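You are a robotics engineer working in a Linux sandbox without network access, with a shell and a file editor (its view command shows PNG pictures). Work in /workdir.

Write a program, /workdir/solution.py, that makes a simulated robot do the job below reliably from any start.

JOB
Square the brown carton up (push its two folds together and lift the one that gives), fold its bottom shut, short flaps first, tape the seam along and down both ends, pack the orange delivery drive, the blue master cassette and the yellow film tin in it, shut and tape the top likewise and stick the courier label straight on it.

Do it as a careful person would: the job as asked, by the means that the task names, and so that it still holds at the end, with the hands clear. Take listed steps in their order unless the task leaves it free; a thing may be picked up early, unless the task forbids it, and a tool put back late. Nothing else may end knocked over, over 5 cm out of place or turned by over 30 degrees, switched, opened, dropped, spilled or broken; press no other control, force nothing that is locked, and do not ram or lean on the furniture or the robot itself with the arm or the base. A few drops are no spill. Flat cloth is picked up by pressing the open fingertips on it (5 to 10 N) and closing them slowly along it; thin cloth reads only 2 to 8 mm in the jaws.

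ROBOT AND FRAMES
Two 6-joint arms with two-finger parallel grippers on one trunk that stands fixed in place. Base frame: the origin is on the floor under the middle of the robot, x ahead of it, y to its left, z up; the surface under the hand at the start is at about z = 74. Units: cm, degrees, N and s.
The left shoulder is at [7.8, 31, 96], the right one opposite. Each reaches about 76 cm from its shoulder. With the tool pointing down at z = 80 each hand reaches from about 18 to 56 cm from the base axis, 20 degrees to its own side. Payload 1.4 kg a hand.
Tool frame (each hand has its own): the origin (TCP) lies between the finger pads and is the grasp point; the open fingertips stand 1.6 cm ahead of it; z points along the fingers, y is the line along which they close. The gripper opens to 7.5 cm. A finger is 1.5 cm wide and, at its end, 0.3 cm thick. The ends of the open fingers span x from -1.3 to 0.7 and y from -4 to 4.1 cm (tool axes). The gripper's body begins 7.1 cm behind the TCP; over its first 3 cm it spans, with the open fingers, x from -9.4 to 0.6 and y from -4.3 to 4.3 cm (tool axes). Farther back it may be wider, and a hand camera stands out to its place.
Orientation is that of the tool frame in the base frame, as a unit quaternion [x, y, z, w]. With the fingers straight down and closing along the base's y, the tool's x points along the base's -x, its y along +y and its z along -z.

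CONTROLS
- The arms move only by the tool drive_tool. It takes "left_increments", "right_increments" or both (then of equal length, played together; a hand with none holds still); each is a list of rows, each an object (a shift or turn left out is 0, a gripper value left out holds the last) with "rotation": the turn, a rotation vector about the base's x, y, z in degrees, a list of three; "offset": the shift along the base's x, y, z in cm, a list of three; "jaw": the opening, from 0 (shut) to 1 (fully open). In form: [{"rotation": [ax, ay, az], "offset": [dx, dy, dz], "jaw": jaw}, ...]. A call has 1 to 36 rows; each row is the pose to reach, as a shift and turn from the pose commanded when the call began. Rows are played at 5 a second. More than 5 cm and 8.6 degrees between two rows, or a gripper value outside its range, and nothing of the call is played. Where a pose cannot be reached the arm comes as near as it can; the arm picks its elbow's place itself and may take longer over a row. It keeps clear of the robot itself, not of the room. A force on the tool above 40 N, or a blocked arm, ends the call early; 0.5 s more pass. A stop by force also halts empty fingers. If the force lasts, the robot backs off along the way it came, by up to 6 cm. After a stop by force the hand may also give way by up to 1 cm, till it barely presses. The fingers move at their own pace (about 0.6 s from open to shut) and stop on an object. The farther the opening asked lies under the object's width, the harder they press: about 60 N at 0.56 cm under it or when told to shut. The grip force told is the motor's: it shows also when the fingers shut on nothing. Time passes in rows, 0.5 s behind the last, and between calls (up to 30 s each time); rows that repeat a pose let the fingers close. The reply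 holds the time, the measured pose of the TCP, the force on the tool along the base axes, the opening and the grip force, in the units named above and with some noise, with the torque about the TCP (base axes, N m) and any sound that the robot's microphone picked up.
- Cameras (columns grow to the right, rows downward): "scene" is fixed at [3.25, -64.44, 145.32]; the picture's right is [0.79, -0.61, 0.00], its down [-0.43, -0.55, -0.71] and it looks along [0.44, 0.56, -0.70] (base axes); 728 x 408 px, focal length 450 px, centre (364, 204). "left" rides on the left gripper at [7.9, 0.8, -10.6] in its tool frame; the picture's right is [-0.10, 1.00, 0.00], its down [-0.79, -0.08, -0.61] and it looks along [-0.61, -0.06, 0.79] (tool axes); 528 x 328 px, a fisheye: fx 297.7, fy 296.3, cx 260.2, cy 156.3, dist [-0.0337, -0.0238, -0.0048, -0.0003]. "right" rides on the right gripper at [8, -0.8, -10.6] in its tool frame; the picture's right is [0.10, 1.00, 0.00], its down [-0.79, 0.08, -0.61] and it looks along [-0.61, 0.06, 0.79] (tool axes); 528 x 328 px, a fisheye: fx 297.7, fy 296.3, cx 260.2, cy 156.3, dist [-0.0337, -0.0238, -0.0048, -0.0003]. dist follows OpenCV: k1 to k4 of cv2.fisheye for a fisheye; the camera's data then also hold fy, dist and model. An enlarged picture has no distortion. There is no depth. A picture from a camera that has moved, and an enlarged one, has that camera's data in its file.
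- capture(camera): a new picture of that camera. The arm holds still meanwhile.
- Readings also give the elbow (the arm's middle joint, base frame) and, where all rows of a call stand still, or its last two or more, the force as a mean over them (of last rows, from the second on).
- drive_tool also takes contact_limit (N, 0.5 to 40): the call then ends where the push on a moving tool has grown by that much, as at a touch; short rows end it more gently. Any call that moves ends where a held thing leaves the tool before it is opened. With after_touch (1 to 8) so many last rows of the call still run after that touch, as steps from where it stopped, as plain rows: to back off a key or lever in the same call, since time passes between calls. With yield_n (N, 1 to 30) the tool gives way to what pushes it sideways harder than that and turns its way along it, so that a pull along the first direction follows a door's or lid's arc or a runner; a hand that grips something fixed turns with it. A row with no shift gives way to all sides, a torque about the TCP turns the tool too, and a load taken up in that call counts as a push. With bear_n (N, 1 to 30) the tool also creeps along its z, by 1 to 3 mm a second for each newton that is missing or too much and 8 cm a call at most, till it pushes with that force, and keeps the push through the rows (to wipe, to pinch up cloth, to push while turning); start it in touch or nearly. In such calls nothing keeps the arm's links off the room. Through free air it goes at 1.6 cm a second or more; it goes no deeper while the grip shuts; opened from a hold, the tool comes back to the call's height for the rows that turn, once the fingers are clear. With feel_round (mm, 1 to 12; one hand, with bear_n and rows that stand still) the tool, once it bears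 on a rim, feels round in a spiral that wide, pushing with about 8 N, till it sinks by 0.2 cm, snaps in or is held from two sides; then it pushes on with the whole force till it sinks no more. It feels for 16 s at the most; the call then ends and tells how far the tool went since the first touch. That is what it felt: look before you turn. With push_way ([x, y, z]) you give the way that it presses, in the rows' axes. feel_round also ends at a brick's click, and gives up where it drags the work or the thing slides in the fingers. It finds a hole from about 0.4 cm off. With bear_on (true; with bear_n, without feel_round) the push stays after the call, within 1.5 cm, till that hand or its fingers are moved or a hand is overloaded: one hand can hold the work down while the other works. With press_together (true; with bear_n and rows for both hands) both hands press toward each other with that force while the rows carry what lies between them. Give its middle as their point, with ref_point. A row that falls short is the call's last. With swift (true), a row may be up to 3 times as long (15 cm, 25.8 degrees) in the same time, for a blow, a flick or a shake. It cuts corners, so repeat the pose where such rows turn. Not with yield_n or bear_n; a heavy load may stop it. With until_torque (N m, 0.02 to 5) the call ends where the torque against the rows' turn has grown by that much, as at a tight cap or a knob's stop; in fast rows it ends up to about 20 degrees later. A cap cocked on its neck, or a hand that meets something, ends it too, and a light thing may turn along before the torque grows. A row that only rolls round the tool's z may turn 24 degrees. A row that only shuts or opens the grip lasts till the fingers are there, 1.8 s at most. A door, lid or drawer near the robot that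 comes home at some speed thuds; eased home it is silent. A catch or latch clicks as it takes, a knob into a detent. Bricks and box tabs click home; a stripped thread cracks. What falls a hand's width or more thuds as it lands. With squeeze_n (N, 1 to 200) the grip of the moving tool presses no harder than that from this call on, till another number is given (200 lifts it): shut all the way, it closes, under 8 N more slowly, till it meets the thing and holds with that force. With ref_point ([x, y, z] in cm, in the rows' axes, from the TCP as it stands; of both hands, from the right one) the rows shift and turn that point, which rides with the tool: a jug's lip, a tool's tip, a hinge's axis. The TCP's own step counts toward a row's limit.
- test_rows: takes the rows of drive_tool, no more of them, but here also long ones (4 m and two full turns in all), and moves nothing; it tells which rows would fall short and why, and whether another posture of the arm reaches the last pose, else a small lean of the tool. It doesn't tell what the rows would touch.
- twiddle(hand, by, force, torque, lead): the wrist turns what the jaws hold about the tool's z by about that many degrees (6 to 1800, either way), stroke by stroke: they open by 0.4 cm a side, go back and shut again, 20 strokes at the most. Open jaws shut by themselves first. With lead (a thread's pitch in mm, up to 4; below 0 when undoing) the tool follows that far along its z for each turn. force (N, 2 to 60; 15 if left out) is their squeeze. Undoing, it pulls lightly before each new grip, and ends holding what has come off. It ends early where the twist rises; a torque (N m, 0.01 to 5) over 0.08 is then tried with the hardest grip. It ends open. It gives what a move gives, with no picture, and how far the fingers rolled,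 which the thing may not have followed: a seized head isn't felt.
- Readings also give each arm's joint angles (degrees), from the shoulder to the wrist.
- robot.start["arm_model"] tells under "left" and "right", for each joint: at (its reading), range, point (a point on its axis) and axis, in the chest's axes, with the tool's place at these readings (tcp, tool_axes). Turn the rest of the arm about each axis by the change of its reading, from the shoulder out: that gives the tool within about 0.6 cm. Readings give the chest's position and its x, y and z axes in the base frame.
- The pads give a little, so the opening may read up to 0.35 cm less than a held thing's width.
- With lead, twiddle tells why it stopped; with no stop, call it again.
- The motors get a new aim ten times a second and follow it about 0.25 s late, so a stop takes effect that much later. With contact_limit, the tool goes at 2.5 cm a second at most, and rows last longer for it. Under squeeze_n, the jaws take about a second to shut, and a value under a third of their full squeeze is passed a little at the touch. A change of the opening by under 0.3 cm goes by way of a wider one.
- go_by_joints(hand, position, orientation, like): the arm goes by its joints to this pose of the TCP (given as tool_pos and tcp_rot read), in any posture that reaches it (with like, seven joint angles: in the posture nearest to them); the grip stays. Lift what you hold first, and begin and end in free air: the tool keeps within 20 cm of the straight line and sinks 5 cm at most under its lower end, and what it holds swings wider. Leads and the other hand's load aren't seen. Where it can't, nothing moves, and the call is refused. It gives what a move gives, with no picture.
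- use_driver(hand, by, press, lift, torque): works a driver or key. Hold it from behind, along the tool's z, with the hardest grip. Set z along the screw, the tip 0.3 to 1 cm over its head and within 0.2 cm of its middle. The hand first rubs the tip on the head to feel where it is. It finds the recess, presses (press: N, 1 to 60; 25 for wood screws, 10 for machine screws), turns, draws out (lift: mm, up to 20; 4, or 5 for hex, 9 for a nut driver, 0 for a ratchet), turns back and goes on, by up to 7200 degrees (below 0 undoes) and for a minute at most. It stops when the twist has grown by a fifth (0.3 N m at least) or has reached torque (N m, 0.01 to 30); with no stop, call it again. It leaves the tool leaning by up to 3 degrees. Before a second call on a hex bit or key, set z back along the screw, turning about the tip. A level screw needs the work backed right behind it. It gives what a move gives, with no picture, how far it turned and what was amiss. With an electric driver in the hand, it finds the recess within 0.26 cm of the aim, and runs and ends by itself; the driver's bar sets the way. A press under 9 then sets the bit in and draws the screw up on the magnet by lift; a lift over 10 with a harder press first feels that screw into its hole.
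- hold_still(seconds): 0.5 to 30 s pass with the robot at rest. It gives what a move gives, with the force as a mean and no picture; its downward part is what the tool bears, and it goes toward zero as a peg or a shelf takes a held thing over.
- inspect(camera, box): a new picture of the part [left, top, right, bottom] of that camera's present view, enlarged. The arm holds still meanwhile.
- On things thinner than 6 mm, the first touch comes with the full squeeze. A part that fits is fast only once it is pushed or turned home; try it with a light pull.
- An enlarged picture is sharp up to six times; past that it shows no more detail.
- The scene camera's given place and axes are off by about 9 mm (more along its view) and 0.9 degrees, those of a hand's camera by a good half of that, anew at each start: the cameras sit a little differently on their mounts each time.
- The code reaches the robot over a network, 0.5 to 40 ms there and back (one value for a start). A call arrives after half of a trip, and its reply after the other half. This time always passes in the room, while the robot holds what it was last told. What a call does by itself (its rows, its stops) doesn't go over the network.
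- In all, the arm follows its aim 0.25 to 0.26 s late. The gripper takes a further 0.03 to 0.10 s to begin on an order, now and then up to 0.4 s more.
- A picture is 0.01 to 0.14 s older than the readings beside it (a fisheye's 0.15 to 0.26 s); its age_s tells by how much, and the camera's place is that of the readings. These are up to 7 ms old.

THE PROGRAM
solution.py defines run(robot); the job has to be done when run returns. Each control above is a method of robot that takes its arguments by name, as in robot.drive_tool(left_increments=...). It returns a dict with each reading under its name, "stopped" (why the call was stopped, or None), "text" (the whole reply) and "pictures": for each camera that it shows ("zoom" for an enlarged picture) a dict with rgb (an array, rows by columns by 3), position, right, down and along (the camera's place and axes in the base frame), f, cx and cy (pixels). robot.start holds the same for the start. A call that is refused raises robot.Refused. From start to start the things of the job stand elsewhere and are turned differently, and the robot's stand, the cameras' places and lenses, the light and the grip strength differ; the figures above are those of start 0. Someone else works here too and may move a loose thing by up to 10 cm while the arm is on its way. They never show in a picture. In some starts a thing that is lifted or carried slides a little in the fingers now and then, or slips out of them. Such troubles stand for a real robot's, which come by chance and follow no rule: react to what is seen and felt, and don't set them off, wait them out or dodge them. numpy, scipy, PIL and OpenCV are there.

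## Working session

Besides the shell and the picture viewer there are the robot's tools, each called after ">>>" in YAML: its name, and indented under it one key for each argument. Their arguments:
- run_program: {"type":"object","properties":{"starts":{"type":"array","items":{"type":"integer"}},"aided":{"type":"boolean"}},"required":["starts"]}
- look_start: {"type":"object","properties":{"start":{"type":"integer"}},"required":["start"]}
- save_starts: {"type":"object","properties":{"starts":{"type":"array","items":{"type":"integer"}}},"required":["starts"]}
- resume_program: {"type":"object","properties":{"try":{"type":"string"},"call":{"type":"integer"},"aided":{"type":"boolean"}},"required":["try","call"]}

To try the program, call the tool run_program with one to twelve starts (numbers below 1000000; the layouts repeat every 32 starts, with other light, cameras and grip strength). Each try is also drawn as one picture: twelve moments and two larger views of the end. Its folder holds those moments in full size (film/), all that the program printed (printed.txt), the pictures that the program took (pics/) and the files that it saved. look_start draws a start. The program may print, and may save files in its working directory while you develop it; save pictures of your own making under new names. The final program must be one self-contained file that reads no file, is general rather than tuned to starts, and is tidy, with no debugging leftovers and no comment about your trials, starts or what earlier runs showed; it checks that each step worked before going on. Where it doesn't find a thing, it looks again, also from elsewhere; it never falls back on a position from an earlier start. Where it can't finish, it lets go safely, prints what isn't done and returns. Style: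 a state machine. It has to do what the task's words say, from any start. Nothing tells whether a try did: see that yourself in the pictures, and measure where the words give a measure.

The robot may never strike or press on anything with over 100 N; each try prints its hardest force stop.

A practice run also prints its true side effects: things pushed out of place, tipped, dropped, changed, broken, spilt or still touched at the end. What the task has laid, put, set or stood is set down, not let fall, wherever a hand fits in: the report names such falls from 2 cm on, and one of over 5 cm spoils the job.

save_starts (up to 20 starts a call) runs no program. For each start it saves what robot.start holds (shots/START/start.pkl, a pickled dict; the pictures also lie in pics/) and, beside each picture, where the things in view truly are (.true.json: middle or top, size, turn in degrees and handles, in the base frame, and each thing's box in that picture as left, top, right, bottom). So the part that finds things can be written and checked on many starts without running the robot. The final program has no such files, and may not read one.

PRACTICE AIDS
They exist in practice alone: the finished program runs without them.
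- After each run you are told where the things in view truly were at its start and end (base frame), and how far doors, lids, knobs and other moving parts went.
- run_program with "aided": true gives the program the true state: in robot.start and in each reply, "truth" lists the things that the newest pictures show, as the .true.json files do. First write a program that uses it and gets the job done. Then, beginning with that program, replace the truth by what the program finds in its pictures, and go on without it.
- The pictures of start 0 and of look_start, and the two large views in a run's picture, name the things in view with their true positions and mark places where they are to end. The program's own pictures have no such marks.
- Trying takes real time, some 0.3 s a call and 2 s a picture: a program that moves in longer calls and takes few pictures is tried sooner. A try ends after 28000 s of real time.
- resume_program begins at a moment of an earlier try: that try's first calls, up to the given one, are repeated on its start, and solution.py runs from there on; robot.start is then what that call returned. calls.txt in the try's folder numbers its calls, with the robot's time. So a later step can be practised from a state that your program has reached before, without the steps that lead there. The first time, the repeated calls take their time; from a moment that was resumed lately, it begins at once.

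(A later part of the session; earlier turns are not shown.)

```bash
cd /workdir && ls && ls src exp tools && wc -l src/*.py && cat src/a_core.py
```

```text
exp
log.txt
old
pics
runs
shots
solution.py
src
start0
tmp
tools
exp:
a1.py
a2.py
p1.py
p2.py
r1.py
r2.py
r3.py
r4.py
s1.py
tp.py
v1.py
x.py

src:
a_core.py
b_things.py
c_pilot.py
d_camera.py
e_eyes.py
f_job.py
z_dev.py

tools:
build.py
dr.py
ed.py
evalbox.py
kin.py
last.sh
layouts.json
lib.py
logs.sh
mont.py
plan.py
play.py
replica.py
rrun.py
su.py
tp.py
   285 src/a_core.py
   145 src/b_things.py
   163 src/c_pilot.py
   209 src/d_camera.py
   217 src/e_eyes.py
   771 src/f_job.py
   213 src/z_dev.py
  2003 total
import collections
import itertools
import math

import cv2
import numpy as np
from scipy.spatial import ConvexHull
from scipy.spatial.transform import Rotation

# ---------------------------------------------------------------- geometry

X, Y, Z = np.eye(3)
NOTHING = np.zeros(3)
DOWN = np.diag([-1.0, 1.0, -1.0])
TIP = np.array([-0.3, 0.0, 1.6])  # the end of the shut fingers, in the tool frame
SIDE = {"left": 1, "right": -1}
HANDS = tuple(SIDE)
OTHER = {"left": "right", "right": "left"}
TABLE = 74.0
OPENING = 7.5


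class Trouble(Exception):
    """A step did not do what it was meant to do."""


def vec(*values):
    return np.array(values, float)


def unit(v):
    return np.asarray(v, float) / np.linalg.norm(v)


def spoke(degrees):
    """The level unit vector with that heading: cosine, sine, 0."""
    return vec(math.cos(math.radians(degrees)), math.sin(math.radians(degrees)), 0)


def heading(v):
    return math.degrees(math.atan2(v[1], v[0]))


def wrap(degrees, period=360.0):
    return (degrees + period / 2) % period - period / 2


def from_rotvec(degrees):
    return cv2.Rodrigues(np.radians(np.asarray(degrees, float)))[0]


def to_rotvec(matrix):
    return Rotation.from_matrix(matrix).as_rotvec(degrees=True)


def turn(axis, degrees):
    return from_rotvec(axis * degrees)


class Pose:
    """A rigid frame: origin p and axes R (as columns). As a tool's pose it may carry a force that a tool point exerts."""

    def __init__(self, p=NOTHING, R=np.eye(3), force=NOTHING, point=NOTHING):
        self.p, self.R, self.force, self.point = np.array(p, float), np.array(R, float), np.array(force, float), point

    def __matmul__(self, other):
        if isinstance(other, Pose):
            return Pose(self.p + self.R @ other.p, self.R @ other.R, self.R @ other.force, other.point)
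        return np.asarray(other, float) @ self.R.T + self.p

    def inv(self):
        return Pose(-self.R.T @ self.p, self.R.T)

    def shifted(self, offset):
        return Pose(self.p + offset, self.R)

    def toward(self, other, share):
        spin = from_rotvec(share * to_rotvec(other.R @ self.R.T))
        return Pose(self.p + share * (other.p - self.p), spin @ self.R, self.force + share * (other.force - self.force),
                    other.point if other.force.any() else self.point)

    def gap(self, other):
        """Distance and angle to another pose."""
        return vec(np.linalg.norm(other.p - self.p), np.linalg.norm(to_rotvec(other.R @ self.R.T)))


def placing(point, at, axes, force=NOTHING):
    """The pose with these axes whose own `point` lies at `at` and exerts `force` there."""
    return Pose(np.asarray(at, float) - axes @ point, axes, force, point)


def level(x, y, yaw, height=0.0):
    """A frame on the table, or that high over it."""
    return Pose((x, y, TABLE + height), turn(Z, yaw))


def finger(hand, at, pitch=0.0, tilt=0.0, force=NOTHING, yaw=0.0, roll=0.0):
    """The pose with the fingertips at `at`: pitched to point ahead, and tilted out to the hand's own side."""
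    axes = turn(Z, yaw) @ turn(Y, -pitch) @ turn(X, -SIDE[hand] * tilt) @ turn(Z, -SIDE[hand] * roll) @ DOWN
    return placing(TIP, at, axes, force)


def within(frame, *steps):
    """Steps, {hand: Pose}, that are given in a frame, in the base frame."""
    return [{hand: frame @ pose for hand, pose in step.items()} for step in steps]


    """Steps for both hands, from the steps of each."""
    return [{**a, **b} for a, b in zip(left, right)]


def either(hand, at, pitch, tilt, force=NOTHING):
    """A step with the left fingertips at `at`, or for the right hand its mirror image."""
    mirror = vec(1, SIDE[hand], 1)
    return {hand: finger(hand, mirror * at, pitch, tilt, mirror * force)}


# ---------------------------------------------------------------- arms

class ArmModel:
    """Kinematics of one arm in the base frame."""

    USED = [0, 1, 3, 4, 5, 6]
    STIFFNESS = np.radians([8000.0, 8000.0, 8000.0, 1000.0, 1000.0, 1000.0])  # N cm per degree
    SHOULDER, UPPER, FORE, CUFF, WRIST = (2.0, 0.0, 4.09), 26.4, (24.5, 6.0), 7.4, (-4.39, 0.0, -16.62)

    def __init__(self, model, chest):
        self.at = np.array(model["at"], float)[self.USED]
        self.low, self.high = np.array(model["range"], float)[self.USED].T
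        self.high[3] -= 6.0  # the wrist meets the forearm before its stop
        self.points = chest @ np.array(model["point"], float)[self.USED]
        self.axes = np.array([chest.R @ unit(model["axis"][k]) for k in self.USED])
        axes = Rotation.from_matrix(np.array(model["tool_axes"]).T).as_matrix()
        self.tool = chest @ Pose(model["tcp"], axes)
        self.bias = np.zeros(6)  # true joint angles less their readings
        self.seat = Pose()  # takes the arm from where it is said to stand to where it does

    def chain(self, joints):
        """Tool pose, and each joint's point and axis."""
        R, p = self.seat.R, self.seat.p
        points, axes = np.empty((6, 3)), np.empty((6, 3))
        for k, angle in enumerate(np.radians(joints - self.at)):
            points[k], axes[k] = R @ self.points[k] + p, R @ self.axes[k]
            R = R @ cv2.Rodrigues(self.axes[k] * angle)[0]
            p = points[k] - R @ self.points[k]
        return Pose(p, R) @ self.tool, points, axes

    def posture(self, goal):
        """Joint angles for a pose in closed form, whatever the joints' ranges."""
        goal = self.seat.inv() @ goal
        wrist, base = goal @ self.WRIST, self.points[0]
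        swing = heading(wrist - base)
        plane = turn(Z, swing)
        x, _, z = (plane.T @ goal.R).T
        pitch = heading((z[0], -z[2]))
        level = turn(Y, pitch) @ -Z
        roll = heading((level @ x, np.cross(level, x) @ z))
        out, _, up = plane.T @ (wrist - base) - self.SHOULDER - self.CUFF * turn(Y, pitch) @ X
        upper, fore = self.UPPER, math.hypot(*self.FORE)
        bend = math.acos(np.clip((out ** 2 + up ** 2 - upper ** 2 - fore ** 2) / (2 * upper * fore), -1, 0.995))
        lift = heading((up, out)) - heading((upper + fore * math.cos(bend), fore * math.sin(bend)))
        elbow = math.degrees(bend) + heading(self.FORE)
        side, lean = np.sign(self.axes[0, 2]), math.degrees(math.asin(np.clip(z[1], -1, 1)))
        return vec(side * swing, lift, elbow, pitch - lift - elbow + 90, 90 - side * lean, side * roll)

    def solve(self, goal, margin=3.0):
        """Joint angles for a pose, place before turn, and the degrees (1 mm as one) that they miss it by."""
        low, high = self.low + self.bias + margin, self.high + self.bias - margin
        joints = np.clip(self.posture(goal), low, high)
        for _ in range(30):
            pose, points, axes = self.chain(joints)
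            spin = cv2.Rodrigues(goal.R @ pose.R.T)[0].ravel()
            error = np.concatenate([goal.p - pose.p, 3.0 * spin])
            J = np.vstack([np.cross(axes, pose.p - points).T, 3.0 * axes.T])
            push = J.T @ error
            for _ in range(2):
                step = np.degrees(np.linalg.solve(J.T @ J + (0.05 + error @ error) * np.eye(6), push))
                held = ((joints <= low) & (step < 0)) | ((joints >= high) & (step > 0))
                if not held.any():
                    break
                J[:, held], push[held] = 0.0, 0.0
            if np.abs(step).max() < 0.02:
                break
            joints = np.clip(joints + step * min(1.0, 25.0 / np.abs(step).max()), low, high)
        return joints, 10 * np.linalg.norm(error[:3]) + math.degrees(np.linalg.norm(spin))

    def room(self, joints):
        """Degrees left to the nearest joint limit."""
        return min((joints - self.bias - self.low).min(), (self.high + self.bias - joints).min())

    def give(self, joints, point):
        """How far each joint gives way, in degrees for each newton on a tool point."""
        pose, points, axes = self.chain(joints)
        return np.cross(axes, pose @ point - points) / self.STIFFNESS[:, None]


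class Arms:
    """Both arms. A step, {hand: Pose}, tells where the tools are to be; the orders allow for the soft joints."""

    def __init__(self, robot):
        self.robot, self.reading = robot, robot.start
        chest = Pose(robot.start["chest position"], np.array(robot.start["chest axes"]).T)
        self.model = {hand: ArmModel(robot.start["arm_model"][hand], chest) for hand in HANDS}
        self.load = {hand: (0.0, NOTHING) for hand in HANDS}  # weight carried, and where in the tool
        self.aim, self.sent, self.heard = {}, {}, []
        for hand in HANDS:
            self.take_as_read(hand)

    def take_as_read(self, hand):
        self.aim[hand], self.sent[hand] = self.pose(hand), self.read_pose(hand)

    def read_pose(self, hand):
        return Pose(self.reading[hand + "_tool_pos"], Rotation.from_quat(self.reading[hand + "_tcp_rot"]).as_matrix())

    def rest(self):
        self.reading = self.robot.hold_still(seconds=0.5)

    def joints(self, hand):
        return np.array(self.reading[hand + "_joint angles"], float)[ArmModel.USED] + self.model[hand].bias

    def pose(self, hand):
        return self.model[hand].chain(self.joints(hand))[0]

    def tip(self, hand):
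        return self.pose(hand) @ TIP

    def width(self, hand):
        return self.reading[hand + "_width"]

    def strained(self, hand, joints, pose):
        """The joint angles to order so that the arm rests at `joints` with its load and the pose's force."""
        model, (weight, centre) = self.model[hand], self.load[hand]
        pushes = ((pose.force, pose.point), (weight * Z, centre))
        return joints + sum(model.give(joints, point) @ force for force, point in pushes if force.any())

    def order(self, hand, pose):
        model = self.model[hand]
        joints = self.strained(hand, model.solve(pose, 4.0)[0], pose)
        if model.room(joints) < 3.0:
            joints = model.solve(model.chain(joints)[0])[0]
        return model.seat.inv() @ model.chain(joints - model.bias)[0]

    def push(self, hand, point=TIP):
        """The force that a tool point exerts, from how far the joints have given way."""
        model, joints = self.model[hand], self.joints(hand)
        ordered = model.solve(model.seat @ self.sent[hand], -10.0)[0] + model.bias
        return np.linalg.lstsq(model.give(joints, point), ordered - self.strained(hand, joints, Pose()), rcond=None)[0]

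    def move(self, *steps, speed=15.0, spin=38.0, jaws=None, dwell=0, **options):
        """Go straight through the steps at cm/s and degrees/s; `jaws` gives openings in cm."""
        jaws = jaws or {}
        path = [{hand: self.aim[hand] for hand in HANDS if any(hand in step for step in (jaws, *steps))}]
        clock = [0.0]
        for step in steps or [{}]:
            pairs = [(path[-1][hand], pose) for hand, pose in step.items()]
            times = [max(*a.gap(b) / (speed, spin), np.linalg.norm(a.force - b.force) / (3 * speed)) for a, b in pairs]
            clock.append(clock[-1] + max(times + [1e-3]))
            path.append({**path[-1], **step})
        rows = [{hand: self.sent[hand] for hand in path[0]}]
        for moment in np.linspace(0, clock[-1], math.ceil(5 * clock[-1]) + 1)[1:]:
            leg, share = divmod(np.interp(moment, clock, np.arange(len(clock))) - 1e-9, 1)
            before, after, last = path[int(leg)], path[int(leg) + 1], rows[-1]
            row = {hand: self.order(hand, before[hand].toward(after[hand], share)) for hand in last}
            parts = int(np.max([last[hand].gap(row[hand]) / (4.9, 8.4) for hand in last])) + 1
            rows += [{hand: last[hand].toward(row[hand], (k + 1) / parts) for hand in last} for k in range(parts)]
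        rows = rows[1:] + rows[-1:] * dwell
        for chunk in np.array_split(rows, math.ceil(len(rows) / 36)):
            self.play(chunk, jaws, options)
        self.aim.update(path[-1])

    def play(self, rows, jaws, options):
        call = {}
        for hand in rows[0]:
            begin = self.sent[hand]
            jaw = {"jaw": float(jaws[hand] / OPENING)} if hand in jaws else {}
            call[hand + "_increments"] = [{"offset": (row[hand].p - begin.p).tolist(),
                                           "rotation": to_rotvec(row[hand].R @ begin.R.T).tolist(), **jaw} for row in rows]
        self.reading = self.robot.drive_tool(**call, **options)
        self.heard.append(str(self.reading.get("heard") or ""))
        self.sent.update(rows[-1])
        if self.reading["stopped"] or "out of reach" in self.reading["text"]:
            for hand in HANDS:
                self.take_as_read(hand)
            raise Trouble(self.reading["stopped"] or "a pose was out of reach")
```

```bash
cd /workdir && cat src/b_things.py src/c_pilot.py
```

```text
# ---------------------------------------------------------------- things

CORNERS = np.array(list(itertools.product((-1.0, 1.0), repeat=3)))


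def block(centre, *halves):
    """Corners of a block, from its centre and three half edges."""
    return centre + CORNERS @ np.array(halves, float)


def slab(xs, ys, zs):
    return np.array(list(itertools.product(xs, ys, zs)), float)


def drum(x, y, radius, zs):
    return np.array([vec(x, y, z) + radius * spoke(angle) for z in zs for angle in range(0, 360, 15)])


class Thing:
    """A thing on the table, made of convex parts. Its values are x, y, yaw and whatever else shapes it.

    `patches` tells which parts show which colour; a later patch covers an earlier one.
    """

    YAWS = range(0, 180, 6)

    def __init__(self, name, parts, patches):
        self.name, self.own_parts, self.patches, self.values = name, parts, patches, None

    @property
    def frame(self):
        return level(*self.values[:3])

    def parts(self, values=None):
        frame = self.frame if values is None else level(*values)
        return [frame @ part for part in self.own_parts]

    def variants(self):
        """What the values after x, y and yaw may be."""
        return [self.values[3:]]

    def bounds(self, values=None):
        """The middle and the radius of a ball round the thing."""
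        corners = np.vstack(self.parts(values))
        middle = (corners.min(0) + corners.max(0)) / 2
        return middle, np.linalg.norm(corners - middle, axis=1).max()


class Item(Thing):
    """A thing to pack. It lies in the carton `place` cm from the middle and `layer` cm over the floor."""

    def __init__(self, name, colour, size, sticker, place, layer=0.0):
        self.length, self.width, self.height = size
        self.colour, self.place, self.layer, self.round = colour, place, layer, self.length == self.width
        self.radius = self.width / 2 if self.round else math.hypot(self.length, self.width) / 2
        body = drum(0, 0, self.radius, (0, self.height)) if self.round else block(self.height / 2 * Z, *np.diag(size) / 2)
        super().__init__(name, [body, block(self.height * Z, *np.diag([*sticker, 0.05]) / 2)], {colour: [0], "pale": [1]})


class Gun(Thing):
    """The tape gun, lying on its side: the origin is under the middle of the roll and the handle points along -x."""

    YAWS = range(-180, 180, 6)
    ROLLER, GRIP, MIDDLE, WEIGHT = vec(10.7, -5.85, 2.9), vec(-9.7, -2.55, 2.9), vec(-1.9, -0.85, 2.9), 4.7
    SLIDING_HOLD = Pose(GRIP, turn(Y, -30) @ DOWN)
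    TAPING_HOLD = Pose(GRIP, turn(Y, -30) @ turn(Z, 180) @ DOWN)

    def __init__(self):
        roll, hub, roller = drum(0, 0, 5.15, (0.5, 5.3)), drum(0, 0, 3.65, (5.3, 5.5)), drum(*self.ROLLER[:2], 1.25, (0.4, 5.4))
        handle = slab((-18.75, -6.7), (-3.55, -1.55), (1.3, 4.5))
        super().__init__("tape gun", [roll, hub, handle, roller], {"orange": [0], "red": [2, 1]})


class Feeder(Thing):
    """The label feeder: the origin is under the middle of the label, which juts out along -x."""

    YAWS = range(-66, 67, 6)

    def __init__(self):
        body, label = slab((-1.9, 9.2), (-5.7, 5.7), (0, 7.3)), slab((-5, 3.6), (-2.8, 2.8), (7.4, 7.5))
        super().__init__("label feeder", [body, label, slab((-5, 0), (-2.8, 2.8), (0, 7.4))], {"dark": [0], "pale": [1]})


class Carton(Thing):
    """The carton. Its values are x, y, the heading of the long walls and the angle between neighbouring walls.

    `lying`, it rests on a long wall, whose middle x and y give. Standing, it rests on open flaps or (`floored`) on
    its shut bottom. A fifth value then tells how far the upper long flaps are folded, from 0 (open) to 90 (shut),
    and `short` tells the same of the short ones.
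    """

    LENGTH, WIDTH, CARD, FLAP, SHORT_HINGE, LONG_HINGE = 20.0, 13.0, 0.35, 6.65, 4.45, 4.8
    FLAT, AJAR, SLANTED = 2.0, 14.0, 48.0  # between the walls: as it comes, once the creases have given, and sprung back from square

    CREASED = 28.0  # the short flaps' angle once they hold the carton square

    def __init__(self):
        super().__init__("carton", [], {"card": range(9)})
        self.lying, self.floored, self.short = True, False, 0

    @property
    def waist(self):
        """Height of the standing walls' middle over the table."""
        return self.LONG_HINGE + (0.3 if self.floored else self.FLAP)

    @property
    def lid(self):
        """Height of the shut long flaps over the table."""
        return self.waist + self.LONG_HINGE + self.CARD / 2

    def variants(self):
        if self.lying:
            return [[self.FLAT], [self.SLANTED / 2], [self.SLANTED]]
        return [[self.values[3], folded] for folded in (0, 45, 90)]

    def parts(self, values=None):
        x, y, yaw, corner, folded = [*(self.values if values is None else values), 0][:5]
        across = spoke(180 - corner)
        short, long = across * self.WIDTH / 2, X * self.LENGTH / 2
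        frame = (level(x, y, yaw, self.CARD) @ Pose(R=turn(X, 90)) @ Pose(short) if self.lying
                 else level(x, y, yaw, self.waist))
        walls = ((long, short, np.cross(across, Z), self.SHORT_HINGE, self.short), (short, long, Y, self.LONG_HINGE, min(folded, 92)))
        skin = self.CARD * max(across[1], 0.3)
        plates = [block(NOTHING, long + skin * X, short + skin * across, Z * self.LONG_HINGE)]
        for (middle, half, normal, hinge, upper), side in itertools.product(walls, (1, -1)):
            out = side * normal
            centre = side * middle + out * self.CARD / 2
            for end, angle in ((Z, upper), (-Z, 90 * self.floored)):
                c, s, _ = spoke(angle)
                leaf = (c * end - s * out) * self.FLAP / 2
                plates.append(block(centre + end * hinge + leaf, half - 0.3 * unit(half), leaf,
                                    (c * out + s * end) * self.CARD / 2))
        return list(frame @ np.array(plates))


class Solids:
    """Convex parts to keep away from."""

    def __init__(self, parts):
        planes = [np.unique(ConvexHull(part).equations.round(3), axis=0) for part in parts] or [[(0, 0, 0, 99.0)]]
        self.firsts = np.cumsum([0] + [len(some) for some in planes[:-1]])
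        self.planes = np.vstack(planes)

    def distance(self, points):
        return np.maximum.reduceat(points @ self.planes[:, :3].T + self.planes[:, 3], self.firsts, axis=-1).min(-1)
# ---------------------------------------------------------------- finding poses and ways that keep clear

class Pilot:
    """Rates poses by the room that they leave, picks among plans, and takes the hands through free air."""

    AMPLE = 1.5
    ELBOW = 38.0  # with the elbow bent less than this, the force reading is wild
    # Balls that fill a hand, in the tool frame: x, y, z, radius, and the share of the opening that adds to y.
    HAND = np.array([(x, side * y, z, radius, side * share)
                     for x, y, z, radius, share in ((-0.3, 0.1, 1.1, 0.6, 0.5), (-1.0, 0.2, -1.2, 1.2, 0.5),
                                                    (-2.0, 0.4, -4.2, 1.8, 0.5), (-8.3, 0.6, -7.0, 1.7, 0.5),
                                                    (-1.0, 2.8, -8.7, 1.8, 0), (-7.8, 2.8, -8.7, 1.8, 0))
                     for side in (1, -1)]
                    + [(-4.4, 0, -12.5, 3.5, 0), (3.5, 0, -12.2, 1.2, 0), (8.7, 0, -11.6, 2.5, 0)])
    FINGERS = 6  # so many of the balls are the fingers' ends

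    def __init__(self, arms, things):
        self.arms, self.things = arms, things
        self.cargo = {hand: np.empty((0, 4)) for hand in HANDS}  # balls round what a hand carries

    def solids(self, *spared):
        return Solids([part for thing in self.things if thing not in spared and thing.values is not None
                       for part in thing.parts()])

    def balls(self, hand, joints, opening, laden=True):
        """Centres and radii of balls round a hand, its cargo, upper arm, wrist and forearm."""
        pose, points, axes = self.arms.model[hand].chain(joints)
        own = np.vstack([self.HAND[:, :4] + np.outer(self.HAND[:, 4], (0, opening, 0, 0))] + [self.cargo[hand]] * laden)
        elbow = points[2] + 6 * unit(np.cross(points[3] - points[2], axes[2]))
        wrist = points[4] + np.outer((-3.5, 2.0), SIDE[hand] * axes[4])
        centres = np.vstack([pose @ own[:, :3], np.linspace(points[1], points[2], 5)[2:], wrist, np.linspace(points[3], elbow, 4)])
        return centres, np.r_[own[:, 3], 4.5, 4.5, 6.0, 4.0, 4.5, 6.0, 4.0, 4.0, 5.0]

    def busy(self, hand):
        return self.arms.aim[hand].force.any() or len(self.cargo[hand]) > 0

    def margin(self, step, avoid=None, opening=0.0, beside=None):
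        """The least room in cm at a step, to joint limits (at five degrees a cm), the robot, the table and solids.

        `beside` holds the balls of hands that stay where they are.
        """
        rooms, shapes = [], dict(beside or {})
        for hand, pose in step.items():
            model = self.arms.model[hand]
            joints = model.posture(pose)
            centres, radii = self.balls(hand, joints, opening)
            short = np.linalg.norm(centres[:2].mean(0) - pose @ self.HAND[:2, :3].mean(0))
            rooms.append((centres[:, 2] - radii)[self.FINGERS:len(self.HAND)].min() - TABLE + 1.0)
            if avoid:
                rooms.append((avoid.distance(centres) - radii).min())
            ordered = self.arms.strained(hand, joints, pose)
            if pose.force.any():
                centres = self.balls(hand, ordered, opening)[0]
            shapes[hand] = (centres, radii)
            trunk = np.linalg.norm(np.maximum(centres[:, ::2] - (14.2, 84.5), 0), axis=1)
            shoulder = np.linalg.norm(np.maximum(centres - model.points[0], (-99, -99, 4)) - 4 * Z, axis=1) - 5
            pole = np.linalg.norm(centres[:, :2] - (-1.5, 0), axis=1) + 1.5
            rooms += [(np.min([trunk, shoulder, pole], 0) - radii).min() - 1.5,
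                      min(model.room(joints) - 3, model.room(ordered) - 3, min(joints[2], ordered[2]) - self.ELBOW) / 5 - short]
        if len(shapes) == 2:
            rooms.append(self.apart(*shapes.values()))
        return min(rooms)

    @staticmethod
    def apart(first, second):
        distances = np.linalg.norm(first[0][:, None] - second[0], axis=-1)
        return (distances - 1.2 * (first[1][:, None] + second[1])).min()

    def choose(self, plan, avoid=None, opening=0.0, **ranges):
        """The values, early in their ranges, with which plan(**values) gives steps with ample room; and that room."""
        best = (-math.inf, None, None)
        beside = {hand: self.balls(hand, self.arms.joints(hand), self.arms.width(hand)) for hand in HANDS if self.busy(hand)}
        for ranks in sorted(itertools.product(*(range(len(values)) for values in ranges.values())), key=sum):
            cost, room = 0.08 * sum(ranks), self.AMPLE
            if room - cost <= best[0]:
                break
            choice = {name: values[rank] for (name, values), rank in zip(ranges.items(), ranks)}
            for step in plan(**choice):
                room = min(room, self.margin(step, avoid, opening, beside))
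                if room - cost <= best[0]:
                    break
            else:
                best = (room - cost, choice, room)
        return best[1:]

    def steps(self, plan, *rooms, **ranges):
        """The steps of the plan with the values that choose() picks."""
        return plan(**self.choose(plan, *rooms, **ranges)[0])

    def pair(self, plan, *rooms, **ranges):
        """Steps for both hands together, each with the values that suit it."""
        return together(*(self.steps(plan, *rooms, hand=[hand], **ranges) for hand in HANDS))

    def way(self, hand, places, goal, opening):
        """Poses from a hand's place to the goal that keep clear of the things and the other arm; and the room lacking."""
        arms, model, other = self.arms, self.arms.model[hand], OTHER[hand]
        begin, avoid = places[hand].shifted(NOTHING), self.solids()
        beside = self.balls(other, arms.model[other].solve(places[other])[0], arms.width(other))

        def room(pose):
            return self.margin({hand: pose}, avoid, opening, {other: beside})

        def ladder(pose):
            rungs = np.array([model.solve(pose.shifted(3 * k * Z), 6.0 if k else 3.0)[0] for k in range(10)])
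            rungs[1:, 2] = np.maximum(rungs[1:, 2], self.ELBOW + 8)
            return rungs

        ends = [(pose.p, room(pose) - 0.3) for pose in (begin, goal)]
        ups, downs, rise = ladder(begin), ladder(goal), round((goal.p[2] - begin.p[2]) / 3)
        routes = []
        for up, down in {(0, 0), (1, 1), (3, 0), (0, 3), *((k + max(rise, 0), k + max(-rise, 0)) for k in (0, 1, 2, 4, 6))}:
            first, last = ups[:up + 1], downs[:down + 1][::-1]
            for shoulder, elbow in ((0, 0), (-15, 0), (-25, 22)):
                middle = (first[-1] + last[0]) / 2 + (0, shoulder, elbow, 0, 0, 0)
                routes.append(np.vstack([first, middle, last]))
        best = (math.inf, None, None)
        for knots in sorted(routes, key=lambda knots: np.abs(np.diff(knots, axis=0)).max(1).sum()):
            legs = np.abs(np.diff(knots, axis=0)).max(1)
            cost, poses = 0.01 * legs.sum(), []
            for joints in np.vstack([np.linspace(a, b, int(leg / 5) + 2)[1:] for a, b, leg in zip(knots, knots[1:], legs)]):
                if cost >= best[0]:
                    break
                poses.append(model.chain(joints)[0])
                wanted = min(2.0, *(least + 0.3 * np.linalg.norm(poses[-1].p - end) for end, least in ends))
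                cost += max(0.0, wanted - room(poses[-1])) ** 2
            if cost < best[0]:
                best = (cost, poses[:-1] + [goal], cost - 0.01 * legs.sum())
        return best[1], best[2] + max(0.0, -self.apart(self.balls(hand, downs[0], opening), beside)) ** 2

    def go(self, step, jaws=None, speed=22.0):
        """Take the hands to a step through free air, one after the other; an idle hand makes way if it has to."""
        arms, jaws = self.arms, jaws or {}
        orders = [list(order) for order in itertools.permutations(step.items())]
        orders += [[(other, self.parked(other)), *order] for order in orders for other in [OTHER[order[0][0]]]
                   if not self.busy(other)]
        best = (math.inf, None)
        for order in orders:
            places, legs, lack = dict(arms.aim), [], 0.0
            for hand, goal in order:
                if hand in jaws or (places[hand].gap(goal) > (0.1, 0.5)).any():
                    poses, lacking = self.way(hand, places, goal, max(arms.width(hand), jaws.get(hand, 0)))
                    places[hand], lack = goal, lack + lacking
                    legs.append((hand, poses))
            best = min(best, (lack, legs), key=lambda option: option[0])
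            if lack < 0.5:
                break
        for hand, poses in best[1]:
            arms.move(*({hand: pose} for pose in poses), speed=speed, spin=41, jaws={hand: jaws[hand]} if hand in jaws else {})

    @staticmethod
    def parked(hand):
        return finger(hand, (34, 36 * SIDE[hand], 95), 15)

    def park(self, *hands):
        self.go({hand: self.parked(hand) for hand in hands or HANDS})

    def outward(self, hand, point):
        """The heading from a hand's shoulder to a point."""
        return heading(point - self.arms.model[hand].points[0])

    def reach(self, hand, points):
        """The level distance from a hand's shoulder to points."""
        return np.linalg.norm((points - self.arms.model[hand].points[0])[..., :2], axis=-1)
```

```bash
cd /workdir && sed -n 1,400p src/f_job.py
```

```text
# ---------------------------------------------------------------- the job

class Taper:
    """Guides the gun's roller over the carton. In the lid's frame x runs along the seam, away from the robot."""

    END = 11.6  # x of the roller's axis when it touches an end wall
    PUSH = 7.0
    ROLLER = Gun.TAPING_HOLD.inv() @ Gun.ROLLER

    def __init__(self, arms, lid):
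        self.arms, self.lid, self.trim = arms, lid, NOTHING
        self.low = -5.1 if lid.p[2] > TABLE + 13 else -4.1  # the top's tape ends where the bottom's does

    def step(self, x, z, lean, force=NOTHING):
        """The step that has the roller at x and z on the seam and the handle leaning back."""
        c, s, _ = spoke(lean)
        axes = np.array([(s, 0, -c), (c, 0, s), (0, -1, 0)]).T @ Gun.TAPING_HOLD.R
        return {"right": self.lid @ placing(self.ROLLER, (x, 0, z), axes, force)}

    def far_steps(self):
        end = self.END
        return [self.step(10, 5.5, 20), self.step(8.5, 2.8, 8), self.step(end + 2.9, 2.2, 18), self.step(end + 2.9, self.low, 5),
                self.step(end, -1, 5, -self.PUSH * X)]

    def near_steps(self):
        end, push = -self.END, self.PUSH * X
        return [self.step(-9, 1.3, 50, -6 * Z), self.step(end - 1.6, -1, 56), self.step(end, -1, 56, push),
                self.step(end, self.low, 56, push), self.step(end - 4.5, -4, 33)]

    def steadying(self, x=1, yaw=0, tilt=35):
        """Steps that press the left fingertips on the lid, out of the other arm's way."""
        return within(self.lid, *({"left": finger("left", (x, y, z), 25, tilt, -press * Z, yaw)}
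                                  for y, z, press in ((5, 4, 0), (3, 0.4, 0), (3, 0.4, 21))))

    def roller(self):
        return self.lid.inv() @ (self.arms.pose("right") @ self.ROLLER)

    def sight(self, bare, view):
        """Allow for how far off the seam the roller shows in the left hand's view; `bare` is that view without the gun."""
        ys, (x, y, z) = np.arange(-70, 71) / 10, self.roller()

        def across(view, image, xs, zs):
            return view.sample(self.lid @ slab(xs, zs, ys).reshape(-1, len(ys), 3)[..., (0, 2, 1)], image.astype(np.float32))

        light = np.log(across(bare, bare.light * bare.seen, range(1, 6), [0]).mean(0) + 0.01)
        dip = (np.minimum(np.roll(light, 4), np.roll(light, -4)) - light) * (np.abs(ys) < 2.5)
        seam = ys[dip.argmax()] if dip.max() > 0.08 else 0.0
        changed = ramp(np.abs(np.log((view.smooth + 9) / (bare.smooth + 9))).max(-1), 0.2, 0.4)
        tape = np.minimum(changed, ramp(view.strength, 0.3, 0.5))
        band = across(view, (2 * tape - 1) * view.seen, [x - 1.2], z + np.linspace(-0.3, 1.2, 6)).mean(0)
        match = np.convolve(band, np.ones(49) / 49, "same")
        if match.max() < 0.3:
            raise Trouble("the tape gun's roller does not show over the seam")
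        middle = ys[match > match.max() - 0.01].mean()
        self.lid = self.lid @ Pose((seam + y - middle) * Y)

    def roll(self, x, z, lean, push=NOTHING, slack=0.7):
        """Take the roller to a place, trimming the force on the axes that it is free on; tells if tape was heard to unwind."""
        arms, free, calls = self.arms, push == 0, len(self.arms.heard)
        limit = vec(3.0, 1.0 if push.any() else 2.0, 3.0)
        for _ in range(4):
            arms.move(self.step(x, z, lean, push + self.trim * free), speed=5, spin=25)
            miss = ((x, 0, z) - self.roller()) * free
            give = arms.model["right"].give(arms.joints("right"), self.ROLLER) @ self.lid.R
            compliance = np.radians(give.T @ (give * ArmModel.STIFFNESS[:, None]))
            self.trim = np.clip((self.trim + np.linalg.solve(compliance, miss)) * free, -limit, limit)
            if np.abs(miss[::2] if push.any() else miss).max() < slack:
                break
        if np.abs(miss[::2]).max() > slack + 1.5:
            raise Trouble("the tape gun is held up")
        return "rip" in " ".join(arms.heard[calls:])

    @staticmethod
    def check(unwound, least, where):
        if sum(unwound) < least:
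            raise Trouble(f"the tape did not take {where}")

    def up_far_end(self):
        end = self.END
        self.arms.move(self.far_steps()[2], speed=8)
        self.roll(end + 2.4, self.low, 5, slack=0.4)
        self.roll(end, self.low, 5, -1.5 * X, 0.45)
        self.lid = self.lid @ Pose(np.clip(self.roller()[0] - end, -1.5, 1.5) * X)
        self.check([self.roll(end, z, 5, -self.PUSH * X) for z in np.linspace(self.low, -1.2, 5)], 2, "on the far end")
        self.roll(end, -0.4, 5, -2.5 * X)
        self.roll(end, 0.2, 5, -1.2 * X)
        self.roll(end - 1.0, 1.9, 7)
        self.roll(9.2, 1.9, 7, slack=0.5)
        self.roll(9.2, 1.4, 8, -3 * Z)

    def along(self, xs):
        leans = np.interp(xs, (-9, -5, 1, 9), (50, 34, 18, 8))
        self.check([self.roll(x, 1.5, lean, -self.PUSH * Z) for x, lean in zip(xs, leans)], len(xs) - 2, "along the seam")

    def down_near_end(self):
        """The gun's cheek catches on the wall's edge, so the roller hops over it. Then the gun tips till its blade cuts."""
        arms, end, push = self.arms, -self.END, self.PUSH * X
        self.roll(-10, 1.8, 54, -Z, 1.5)
        self.roll(end - 1.4, 1.3, 56, slack=1.0)
        self.trim = NOTHING
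        self.roll(end - 1.4, -1.0, 56, slack=0.5)
        unwound = [self.roll(end, -1.0, 56, share * push, 2.0) for share in (0.3, 1.0)]
        self.trim = NOTHING
        self.roll(end - 1.0, -1.0, 56, slack=3.0)
        self.roll(end - 1.0, -2.5, 56, slack=0.6)
        unwound += [self.roll(end, -2.5, 56, 0.3 * push, 1.0)]
        for z in np.linspace(-2.6, self.low - 0.3, 5):
            unwound += [self.roll(end, z, 56, push, 1.0)]
            if self.roller()[2] < self.low + 0.2:
                break
        for lean in (48, 42, 37, 32):
            calls = len(arms.heard)
            self.roll(end, self.low + 0.5, lean, 4 * X, 3.0)
            if " ".join(arms.heard[calls:]).strip().endswith("snap"):
                break
        arms.move(self.near_steps()[-1], speed=6)
        self.check(unwound, 2, "on the near end")


class Job:
    """The state machine. Each state does one step, checks it, and returns the state to go on with."""

    def __init__(self, robot):
        self.arms = Arms(robot)
        self.carton, self.gun, self.feeder = Carton(), Gun(), Feeder()
        self.items = [Item("delivery drive", "orange", (9.1, 5.5, 2.0), (6.4, 3.7), 3.6),
                      Item("film tin", "yellow", (5.5, 5.5, 2.1), (3.9, 2.8), -5.6),
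                      Item("master cassette", "blue", (7.5, 5.2, 1.7), (6.0, 3.6), 0.5, layer=2.1)]
        self.pilot = Pilot(self.arms, [self.carton, self.gun, self.feeder, *self.items])
        self.eyes = Eyes(self.arms, self.pilot)
        self.unpacked = list(self.items)
        self.gun_home = self.flat_place = self.tape_place = self.pack_place = None
        self.held = {}  # for a hand: what it holds, and the pose in which it took it
        self.label_tilt = 0
        self.gaps = itertools.cycle((1.0, 1.4, 0.7))  # openings that bring the right hand's upper fingertip up to the crease

    def run(self):
        again = {self.square_up: self.lay_out, self.stand_up: self.lay_out, self.long_flaps: self.short_flaps,
                 self.take_gun: self.long_flaps, self.tape: self.long_flaps, self.lay_gun_down: self.long_flaps}
        state, troubles = self.survey, collections.Counter()
        while state:
            try:
                state = state()
            except (Trouble, self.arms.robot.Refused) as trouble:
                print(f"{state.__name__}: {trouble}")
                troubles[state] += 1
                if not self.recover() or troubles[state] > 3:
                    print(f"Not done: {state.__name__} and the steps after it.")
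                    return
                state = again.get(state, state)

    def recover(self):
        """Put down what the hands hold, take them away and look at the carton; tells whether that went well."""
        arms, pilot = self.arms, self.pilot
        for _ in range(3):
            try:
                for hand in HANDS[::-1]:
                    pose, empty = arms.pose(hand), not len(pilot.cargo[hand])
                    arms.move({hand: pose}, jaws={hand: min(arms.width(hand) + 1.5, OPENING)} if empty else {})
                    for _ in range(6):
                        if arms.pose(hand).p[2] < np.clip(pose.p[2] + 3.5, TABLE + 19, TABLE + 25):
                            arms.move({hand: arms.pose(hand).shifted(3 * Z - pose.R[:, 2])}, speed=8)
                            arms.take_as_read(hand)
                for hand in list(self.held):
                    self.put_back(hand)
                pilot.park()
                if self.gun_home:
                    self.eyes.locate(self.carton)
                return True
            except (Trouble, arms.robot.Refused) as trouble:
                print(f"recover: {trouble}")
        return False

    def grip(self, hand, thing, width, balls, squeeze=200):
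        """Shut the fingers on a thing; `balls` fill it, in the tool frame."""
        self.arms.move(jaws={hand: 0}, squeeze_n=squeeze)
        if abs(self.arms.width(hand) - width) > 0.7:
            raise Trouble(f"the {thing.name} is not in the fingers")
        self.held[hand], self.pilot.cargo[hand] = (thing, self.arms.aim[hand]), np.array(balls)
        self.pilot.things.remove(thing)

    def let_go(self, hand, wider):
        self.arms.load[hand], self.pilot.cargo[hand] = (0.0, NOTHING), np.empty((0, 4))
        self.arms.move({hand: self.arms.aim[hand]})
        self.arms.move(jaws={hand: min(self.arms.width(hand) + wider, OPENING)}, squeeze_n=200)
        return self.held.pop(hand)[0]

    def leave(self, hand):
        """Let go of a thing on the table and lift the hand off it."""
        self.pilot.things.append(self.let_go(hand, 2.8))
        self.arms.move({hand: self.arms.aim[hand].shifted(7 * Z)})

    def put_back(self, hand):
        """Lay what a hand holds where it was taken, unless it has slipped out."""
        _, hold = self.held[hand]
        if self.arms.width(hand) > 1:
            self.pilot.park(OTHER[hand])
            self.pilot.go({hand: hold.shifted(7 * Z)})
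            self.arms.move({hand: hold}, speed=6)
        self.leave(hand)

    def come_to(self, thing, hand, plan, opening):
        """Go to the first of the steps that plan() gives and look again from there; returns the steps planned anew."""
        for _ in range(4):
            self.pilot.go(plan()[0], {hand: opening})
            before = thing.frame.p
            if not self.eyes.measure(thing, self.eyes.look([hand])):
                self.eyes.locate(thing, [hand])
            if np.linalg.norm(thing.frame.p - before) < 1.5:
                steps = plan()
                self.pilot.go(steps[0], {hand: opening})
                return steps
        raise Trouble(f"the {thing.name} does not stay in its place")

    # ---- looking round and making room

    def survey(self):
        self.eyes.survey(self.carton, [self.gun, self.feeder, *self.items])
        self.eyes.locate(self.gun, ["right"])
        for thing in (self.feeder, *self.items):
            self.eyes.locate(thing, ["left"])
        self.gun_home = self.gun.frame
        return self.plan

    def plan(self):
        """Pick the places where the carton is squared up, taped and packed."""
        front, pilot = self.eyes.front, self.pilot
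        fixed = Solids(self.feeder.parts() + self.gun.parts())
        swept = Solids(self.feeder.parts() + self.gun.parts() + self.gun.parts([*self.gun.values[:2], 60]))

        def spots(x, y, outline, solids):
            grid = [vec(x + dx, y + dy, TABLE) for dx in (0, 2, -2, -4, 4) for dy in range(-10, 15, 2)]
            return sorted(grid, key=lambda p: 2 * abs(p[0] - x) + abs(p[1] - y) - 9 * min(0, solids.distance(p + outline).min()))[:9]

        def taping(spot, yaw):
            tapers = [Taper(self.arms, level(*spot[:2], yaw, height)) for height in (16.4, 10.1)]
            return [step for taper in tapers for step in
                    taper.far_steps() + [{**taper.steadying()[-1], **step} for step in taper.near_steps()]]

        def packing(spot, yaw):
            return [step for item in self.items for step in self.lowering(item, level(*spot[:2], yaw))]

        def squaring(spot):
            return [step for phase in self.popping(Pose(spot + 11.6 * Y)) + self.clasping(Pose(spot)) for step in phase[:7]]

        choice, _ = pilot.choose(taping, spot=spots(np.clip(front + 10, 44, 48), -3, drum(0, 0, 14.5, [3]), swept), yaw=(-28, -33, -23))
        self.tape_place = level(*choice["spot"][:2], choice["yaw"])
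        choice, _ = pilot.choose(packing, spot=spots(np.clip(front + 9, 38, 47), max(3, front - 26), drum(0, 0, 13, [3]), swept), yaw=(60, 50, 70))
        self.pack_place = level(*choice["spot"][:2], choice["yaw"])
        x, y = self.tape_place.p[:2]
        outline = slab(range(-12, 15, 2), range(-26, 13, 2), [3])
        self.flat_place = Pose(pilot.choose(squaring, fixed, spot=spots(x, y + 2, outline, fixed))[0]["spot"])
        return self.clear

    def clear(self):
        """Slide the things to pack out of the carton's way, to where the left hand reaches them well."""
        needed = [self.flat_place @ slab((-12, 12), (-24, 11), (0, 9)), self.flat_place @ slab((-2, 10), (10, 23), (0, 9)),
                  self.tape_place @ drum(0, 0, 14.5, (0, 9)), self.pack_place @ drum(0, 0, 13, (0, 9))]
        for item in sorted(self.items, key=lambda item: self.pilot.reach("left", item.frame.p)):
            self.make_handy(item, needed)
        return self.lay_out

    def make_handy(self, item, needed):
        neighbours = Solids(self.feeder.parts() + [other.parts()[0] for other in self.unpacked if other is not item])
        needed = Solids(needed)

        def faults(points, spare):
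            points = points + Z
            return np.maximum([item.radius + spare - needed.distance(points),
                               item.radius + spare + 1 - neighbours.distance(points),
                               item.radius + spare - 2 - self.eyes.bare_table(points),
                               self.pilot.reach("left", points) - 46 + spare,
                               29 + spare - points[..., 0]], 0).sum(0)

        for _ in range(6):
            if faults(item.frame.p, 0.0) == 0:
                return
            begin = item.frame.p
            grid = slab(range(22, 75), range(-20, 48), [TABLE])
            goal = grid[np.argmin(30 * faults(grid, 1.5) + np.linalg.norm(grid - begin, axis=1) - 1.05 * grid[:, 1])]
            if np.linalg.norm(goal - begin) < 2.0:
                return
            self.drag(item, self.slide_way(item, goal, grid[::2]))
            self.eyes.locate(item, ["left"])
        raise Trouble(f"the {item.name} could not be slid within reach")

    def slide_way(self, item, goal, turns):
        """A way over the table with one turn, clear of the feeder and, as far as can be, of the other things."""
        begin, shares = item.frame.p, np.linspace(0, 1, 12)[:, None, None]
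        hard, soft = Solids(self.feeder.parts()), self.pilot.solids(item)
        costs = 0
        for end in (begin, goal):
            points = end + shares * (turns - end) + 0.5 * Z
            short = [weight * np.maximum(item.radius + 1 - room, 0) ** 2 for weight, room in
                     ((3, hard.distance(points)), (1, soft.distance(points)), (1, self.eyes.bare_table(points) + 2),
                      (1, points[..., 0] - 30 + item.radius))]
            costs = costs + np.linalg.norm(turns - end, axis=1) * (1 + np.sum(short, 0).mean(0))
        return [begin, turns[np.argmin(costs)], goal]

    def drawing(self, thing, hand, points):
        """Steps that press a fingertip on a thing at the first point and draw it through the others."""
        pilot = self.pilot

        def plan(pitch, roll, yaw):
            def at(point, force=NOTHING):
                lean = np.interp(pilot.reach(hand, point), (25, 45, 56, 62), (8, 22, 25, 35)) + pitch
                return {hand: finger(hand, point, lean, 0, force, pilot.outward(hand, point) + yaw, roll)}

            pulls = [at(b, 2 * unit(b - a + 1e-6) - 5 * Z) for a, b in zip(points, points[1:])]
            return [at(points[0] + 3.5 * Z), at(points[0], -5 * Z), *pulls, at(points[-1]), at(points[-1] + 4 * Z)]

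        return pilot.steps(plan, pilot.solids(thing), pitch=(0, -8, 5, -16), roll=(0, -25, 25), yaw=(0, 20, -20))

    def drag(self, item, way):
        """Draw a thing over the table with a fingertip on its middle, or, from far off, between the fingers."""
        arms, pilot = self.arms, self.pilot
        way = np.vstack([np.linspace(a, b, 8)[:-1] for a, b in zip(way, way[1:])] + way[-1:])
        hand = "right" if pilot.reach("left", way[0]) > max(pilot.reach("right", way[0]), 62) else "left"
        pinch = pilot.reach(hand, way[0]) > 63
        if pinch or hand == "right":
            way = way[:np.argmax(pilot.reach("left", way) < 58) + 1]

        def plan():
            points = way + np.outer(np.linspace(1, 0, len(way)), item.frame.p - way[0])

            def pinching(pitch, share):
                outward = pilot.outward(hand, points[0])
                yaw = outward + share * wrap(item.values[2] - outward, 180) * (not item.round)
                grip = 1.6 * Z + (3.8 - item.length / 2) * spoke(yaw)
                return [{hand: finger(hand, point + grip, pitch, yaw=yaw)} for point in (points[0] + 4 * Z, *points, points[-1] + 5 * Z)]

            if pinch:
                return pilot.steps(pinching, pilot.solids(item), pitch=(42, 46, 50, 53), share=(1.0, 0.7))
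            return self.drawing(item, hand, points + (item.height - 0.1) * Z)

        pilot.park(OTHER[hand])
        _, touch, *pulls, away = self.come_to(item, hand, plan, OPENING * pinch)
        if np.linalg.norm(item.frame.p - way[0]) > 3:
            return
        arms.move(touch, speed=5)
        arms.move(jaws={hand: 0})
        arms.move(*pulls, speed=5 if pinch else 9)
        arms.move(jaws={hand: OPENING * pinch})
        arms.move(away)
        item.values[:2] = way[-1, :2]

    def lay_out(self):
        """Slide the flat carton to where both its folds are free."""
        carton = self.carton
        others, outline = self.pilot.solids(carton), slab(np.linspace(-11.5, 11.5, 9), np.linspace(-23, 10, 12), [1])
        for _ in range(4):
            self.eyes.locate(carton)
            begin = carton.frame @ Pose(R=turn(Z, -90))
            if (begin.gap(self.flat_place) < (1.8, 7)).all() or carton.values[3] > carton.AJAR:
                return self.square_up if carton.lying else self.short_flaps

            def frames(aside):
                return [begin.shifted(aside).toward(self.flat_place, share) for share in np.linspace(0, 1, 6)]

            def room(aside):
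                return min(2.0, *(others.distance(frame @ outline).min() for frame in frames(aside))) - 0.05 * np.abs(aside).sum()

            way = [begin] + frames(max(slab((0, -3), (1, 4, 7), [0]), key=room))
            over, *steps = together(*(self.drawing(carton, hand, [frame @ vec(0, 11 * side - 6.5, 0.8) for frame in way])
                                      for hand, side in SIDE.items()))
            self.pilot.go(over, dict.fromkeys(HANDS, 0))
            self.arms.move(*steps, speed=8)
            carton.values[:3] = *self.flat_place.p[:2], heading(self.flat_place.R[:, 1])
        raise Trouble("the flat carton did not slide to its place")

    # ---- squaring the carton up

    @staticmethod
    def popping(anchor, span=33.0):
        """Steps that slide the fingertips against the flat carton's folds, lift the right one and push ever harder.

        The walls give only to a push right on the creases, whose heights the slanted fingers take from the table.
        """
        def step(angle, length, push, up=0.0, slid=0.0):
            along = turn(X, -angle) @ -Y
            return {"left": finger("left", (0, -slid, 0.2 + up), 10, 50, 0.9 * push * along[1] * Y - (2.5 + 0.15 * push) * (up == 0) * Z),
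                    "right": finger("right", length * along + (0.4 + up) * Z, 10, 30, -push * along - 3 * (angle + up == 0) * Z)}

        folds = [20 * X + 13 * spoke(corner) for corner in (45, 60, 75, 88, 100, 75, 55, 42)]
        phases = ([step(0, 36.8, 0, 4), step(0, 36.8, 0)], [step(0, 36.8, push, slid=3.2) for push in (1, 5)],
                  [step(angle, span, 5) for angle in (0, 4, 8, 12)], [step(12, span, push) for push in range(8, 25, 3)],
                  [step(heading(fold), np.linalg.norm(fold) + span - 33, push) for fold, push in zip(folds, (5, 5, 5, 5, 5, 2, 1, 0))],
                  [step(14, 34, 0, 3)])
        return [within(anchor, *phase) for phase in phases]

    @staticmethod
    def widening(anchor, corner):
        """Steps that come down beside the partly opened carton, push its raised fold on past square, and let go."""
        def step(angle, push=0.0):
            c, s, _ = spoke(angle)
            return {"left": finger("left", 0.1 * Z, 10, 50, vec(0, -0.6 * push / s, -4)),
                    "right": finger("right", (0, -21 - 13 * c, max(13 * s - 2.3, 0.8)), 10, -3, push / s * Y)}

        def away(y):
            return {"left": finger("left", (0, 3.5, 5), 10, 50), "right": finger("right", (0, y, 14), 10, 0)}
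```

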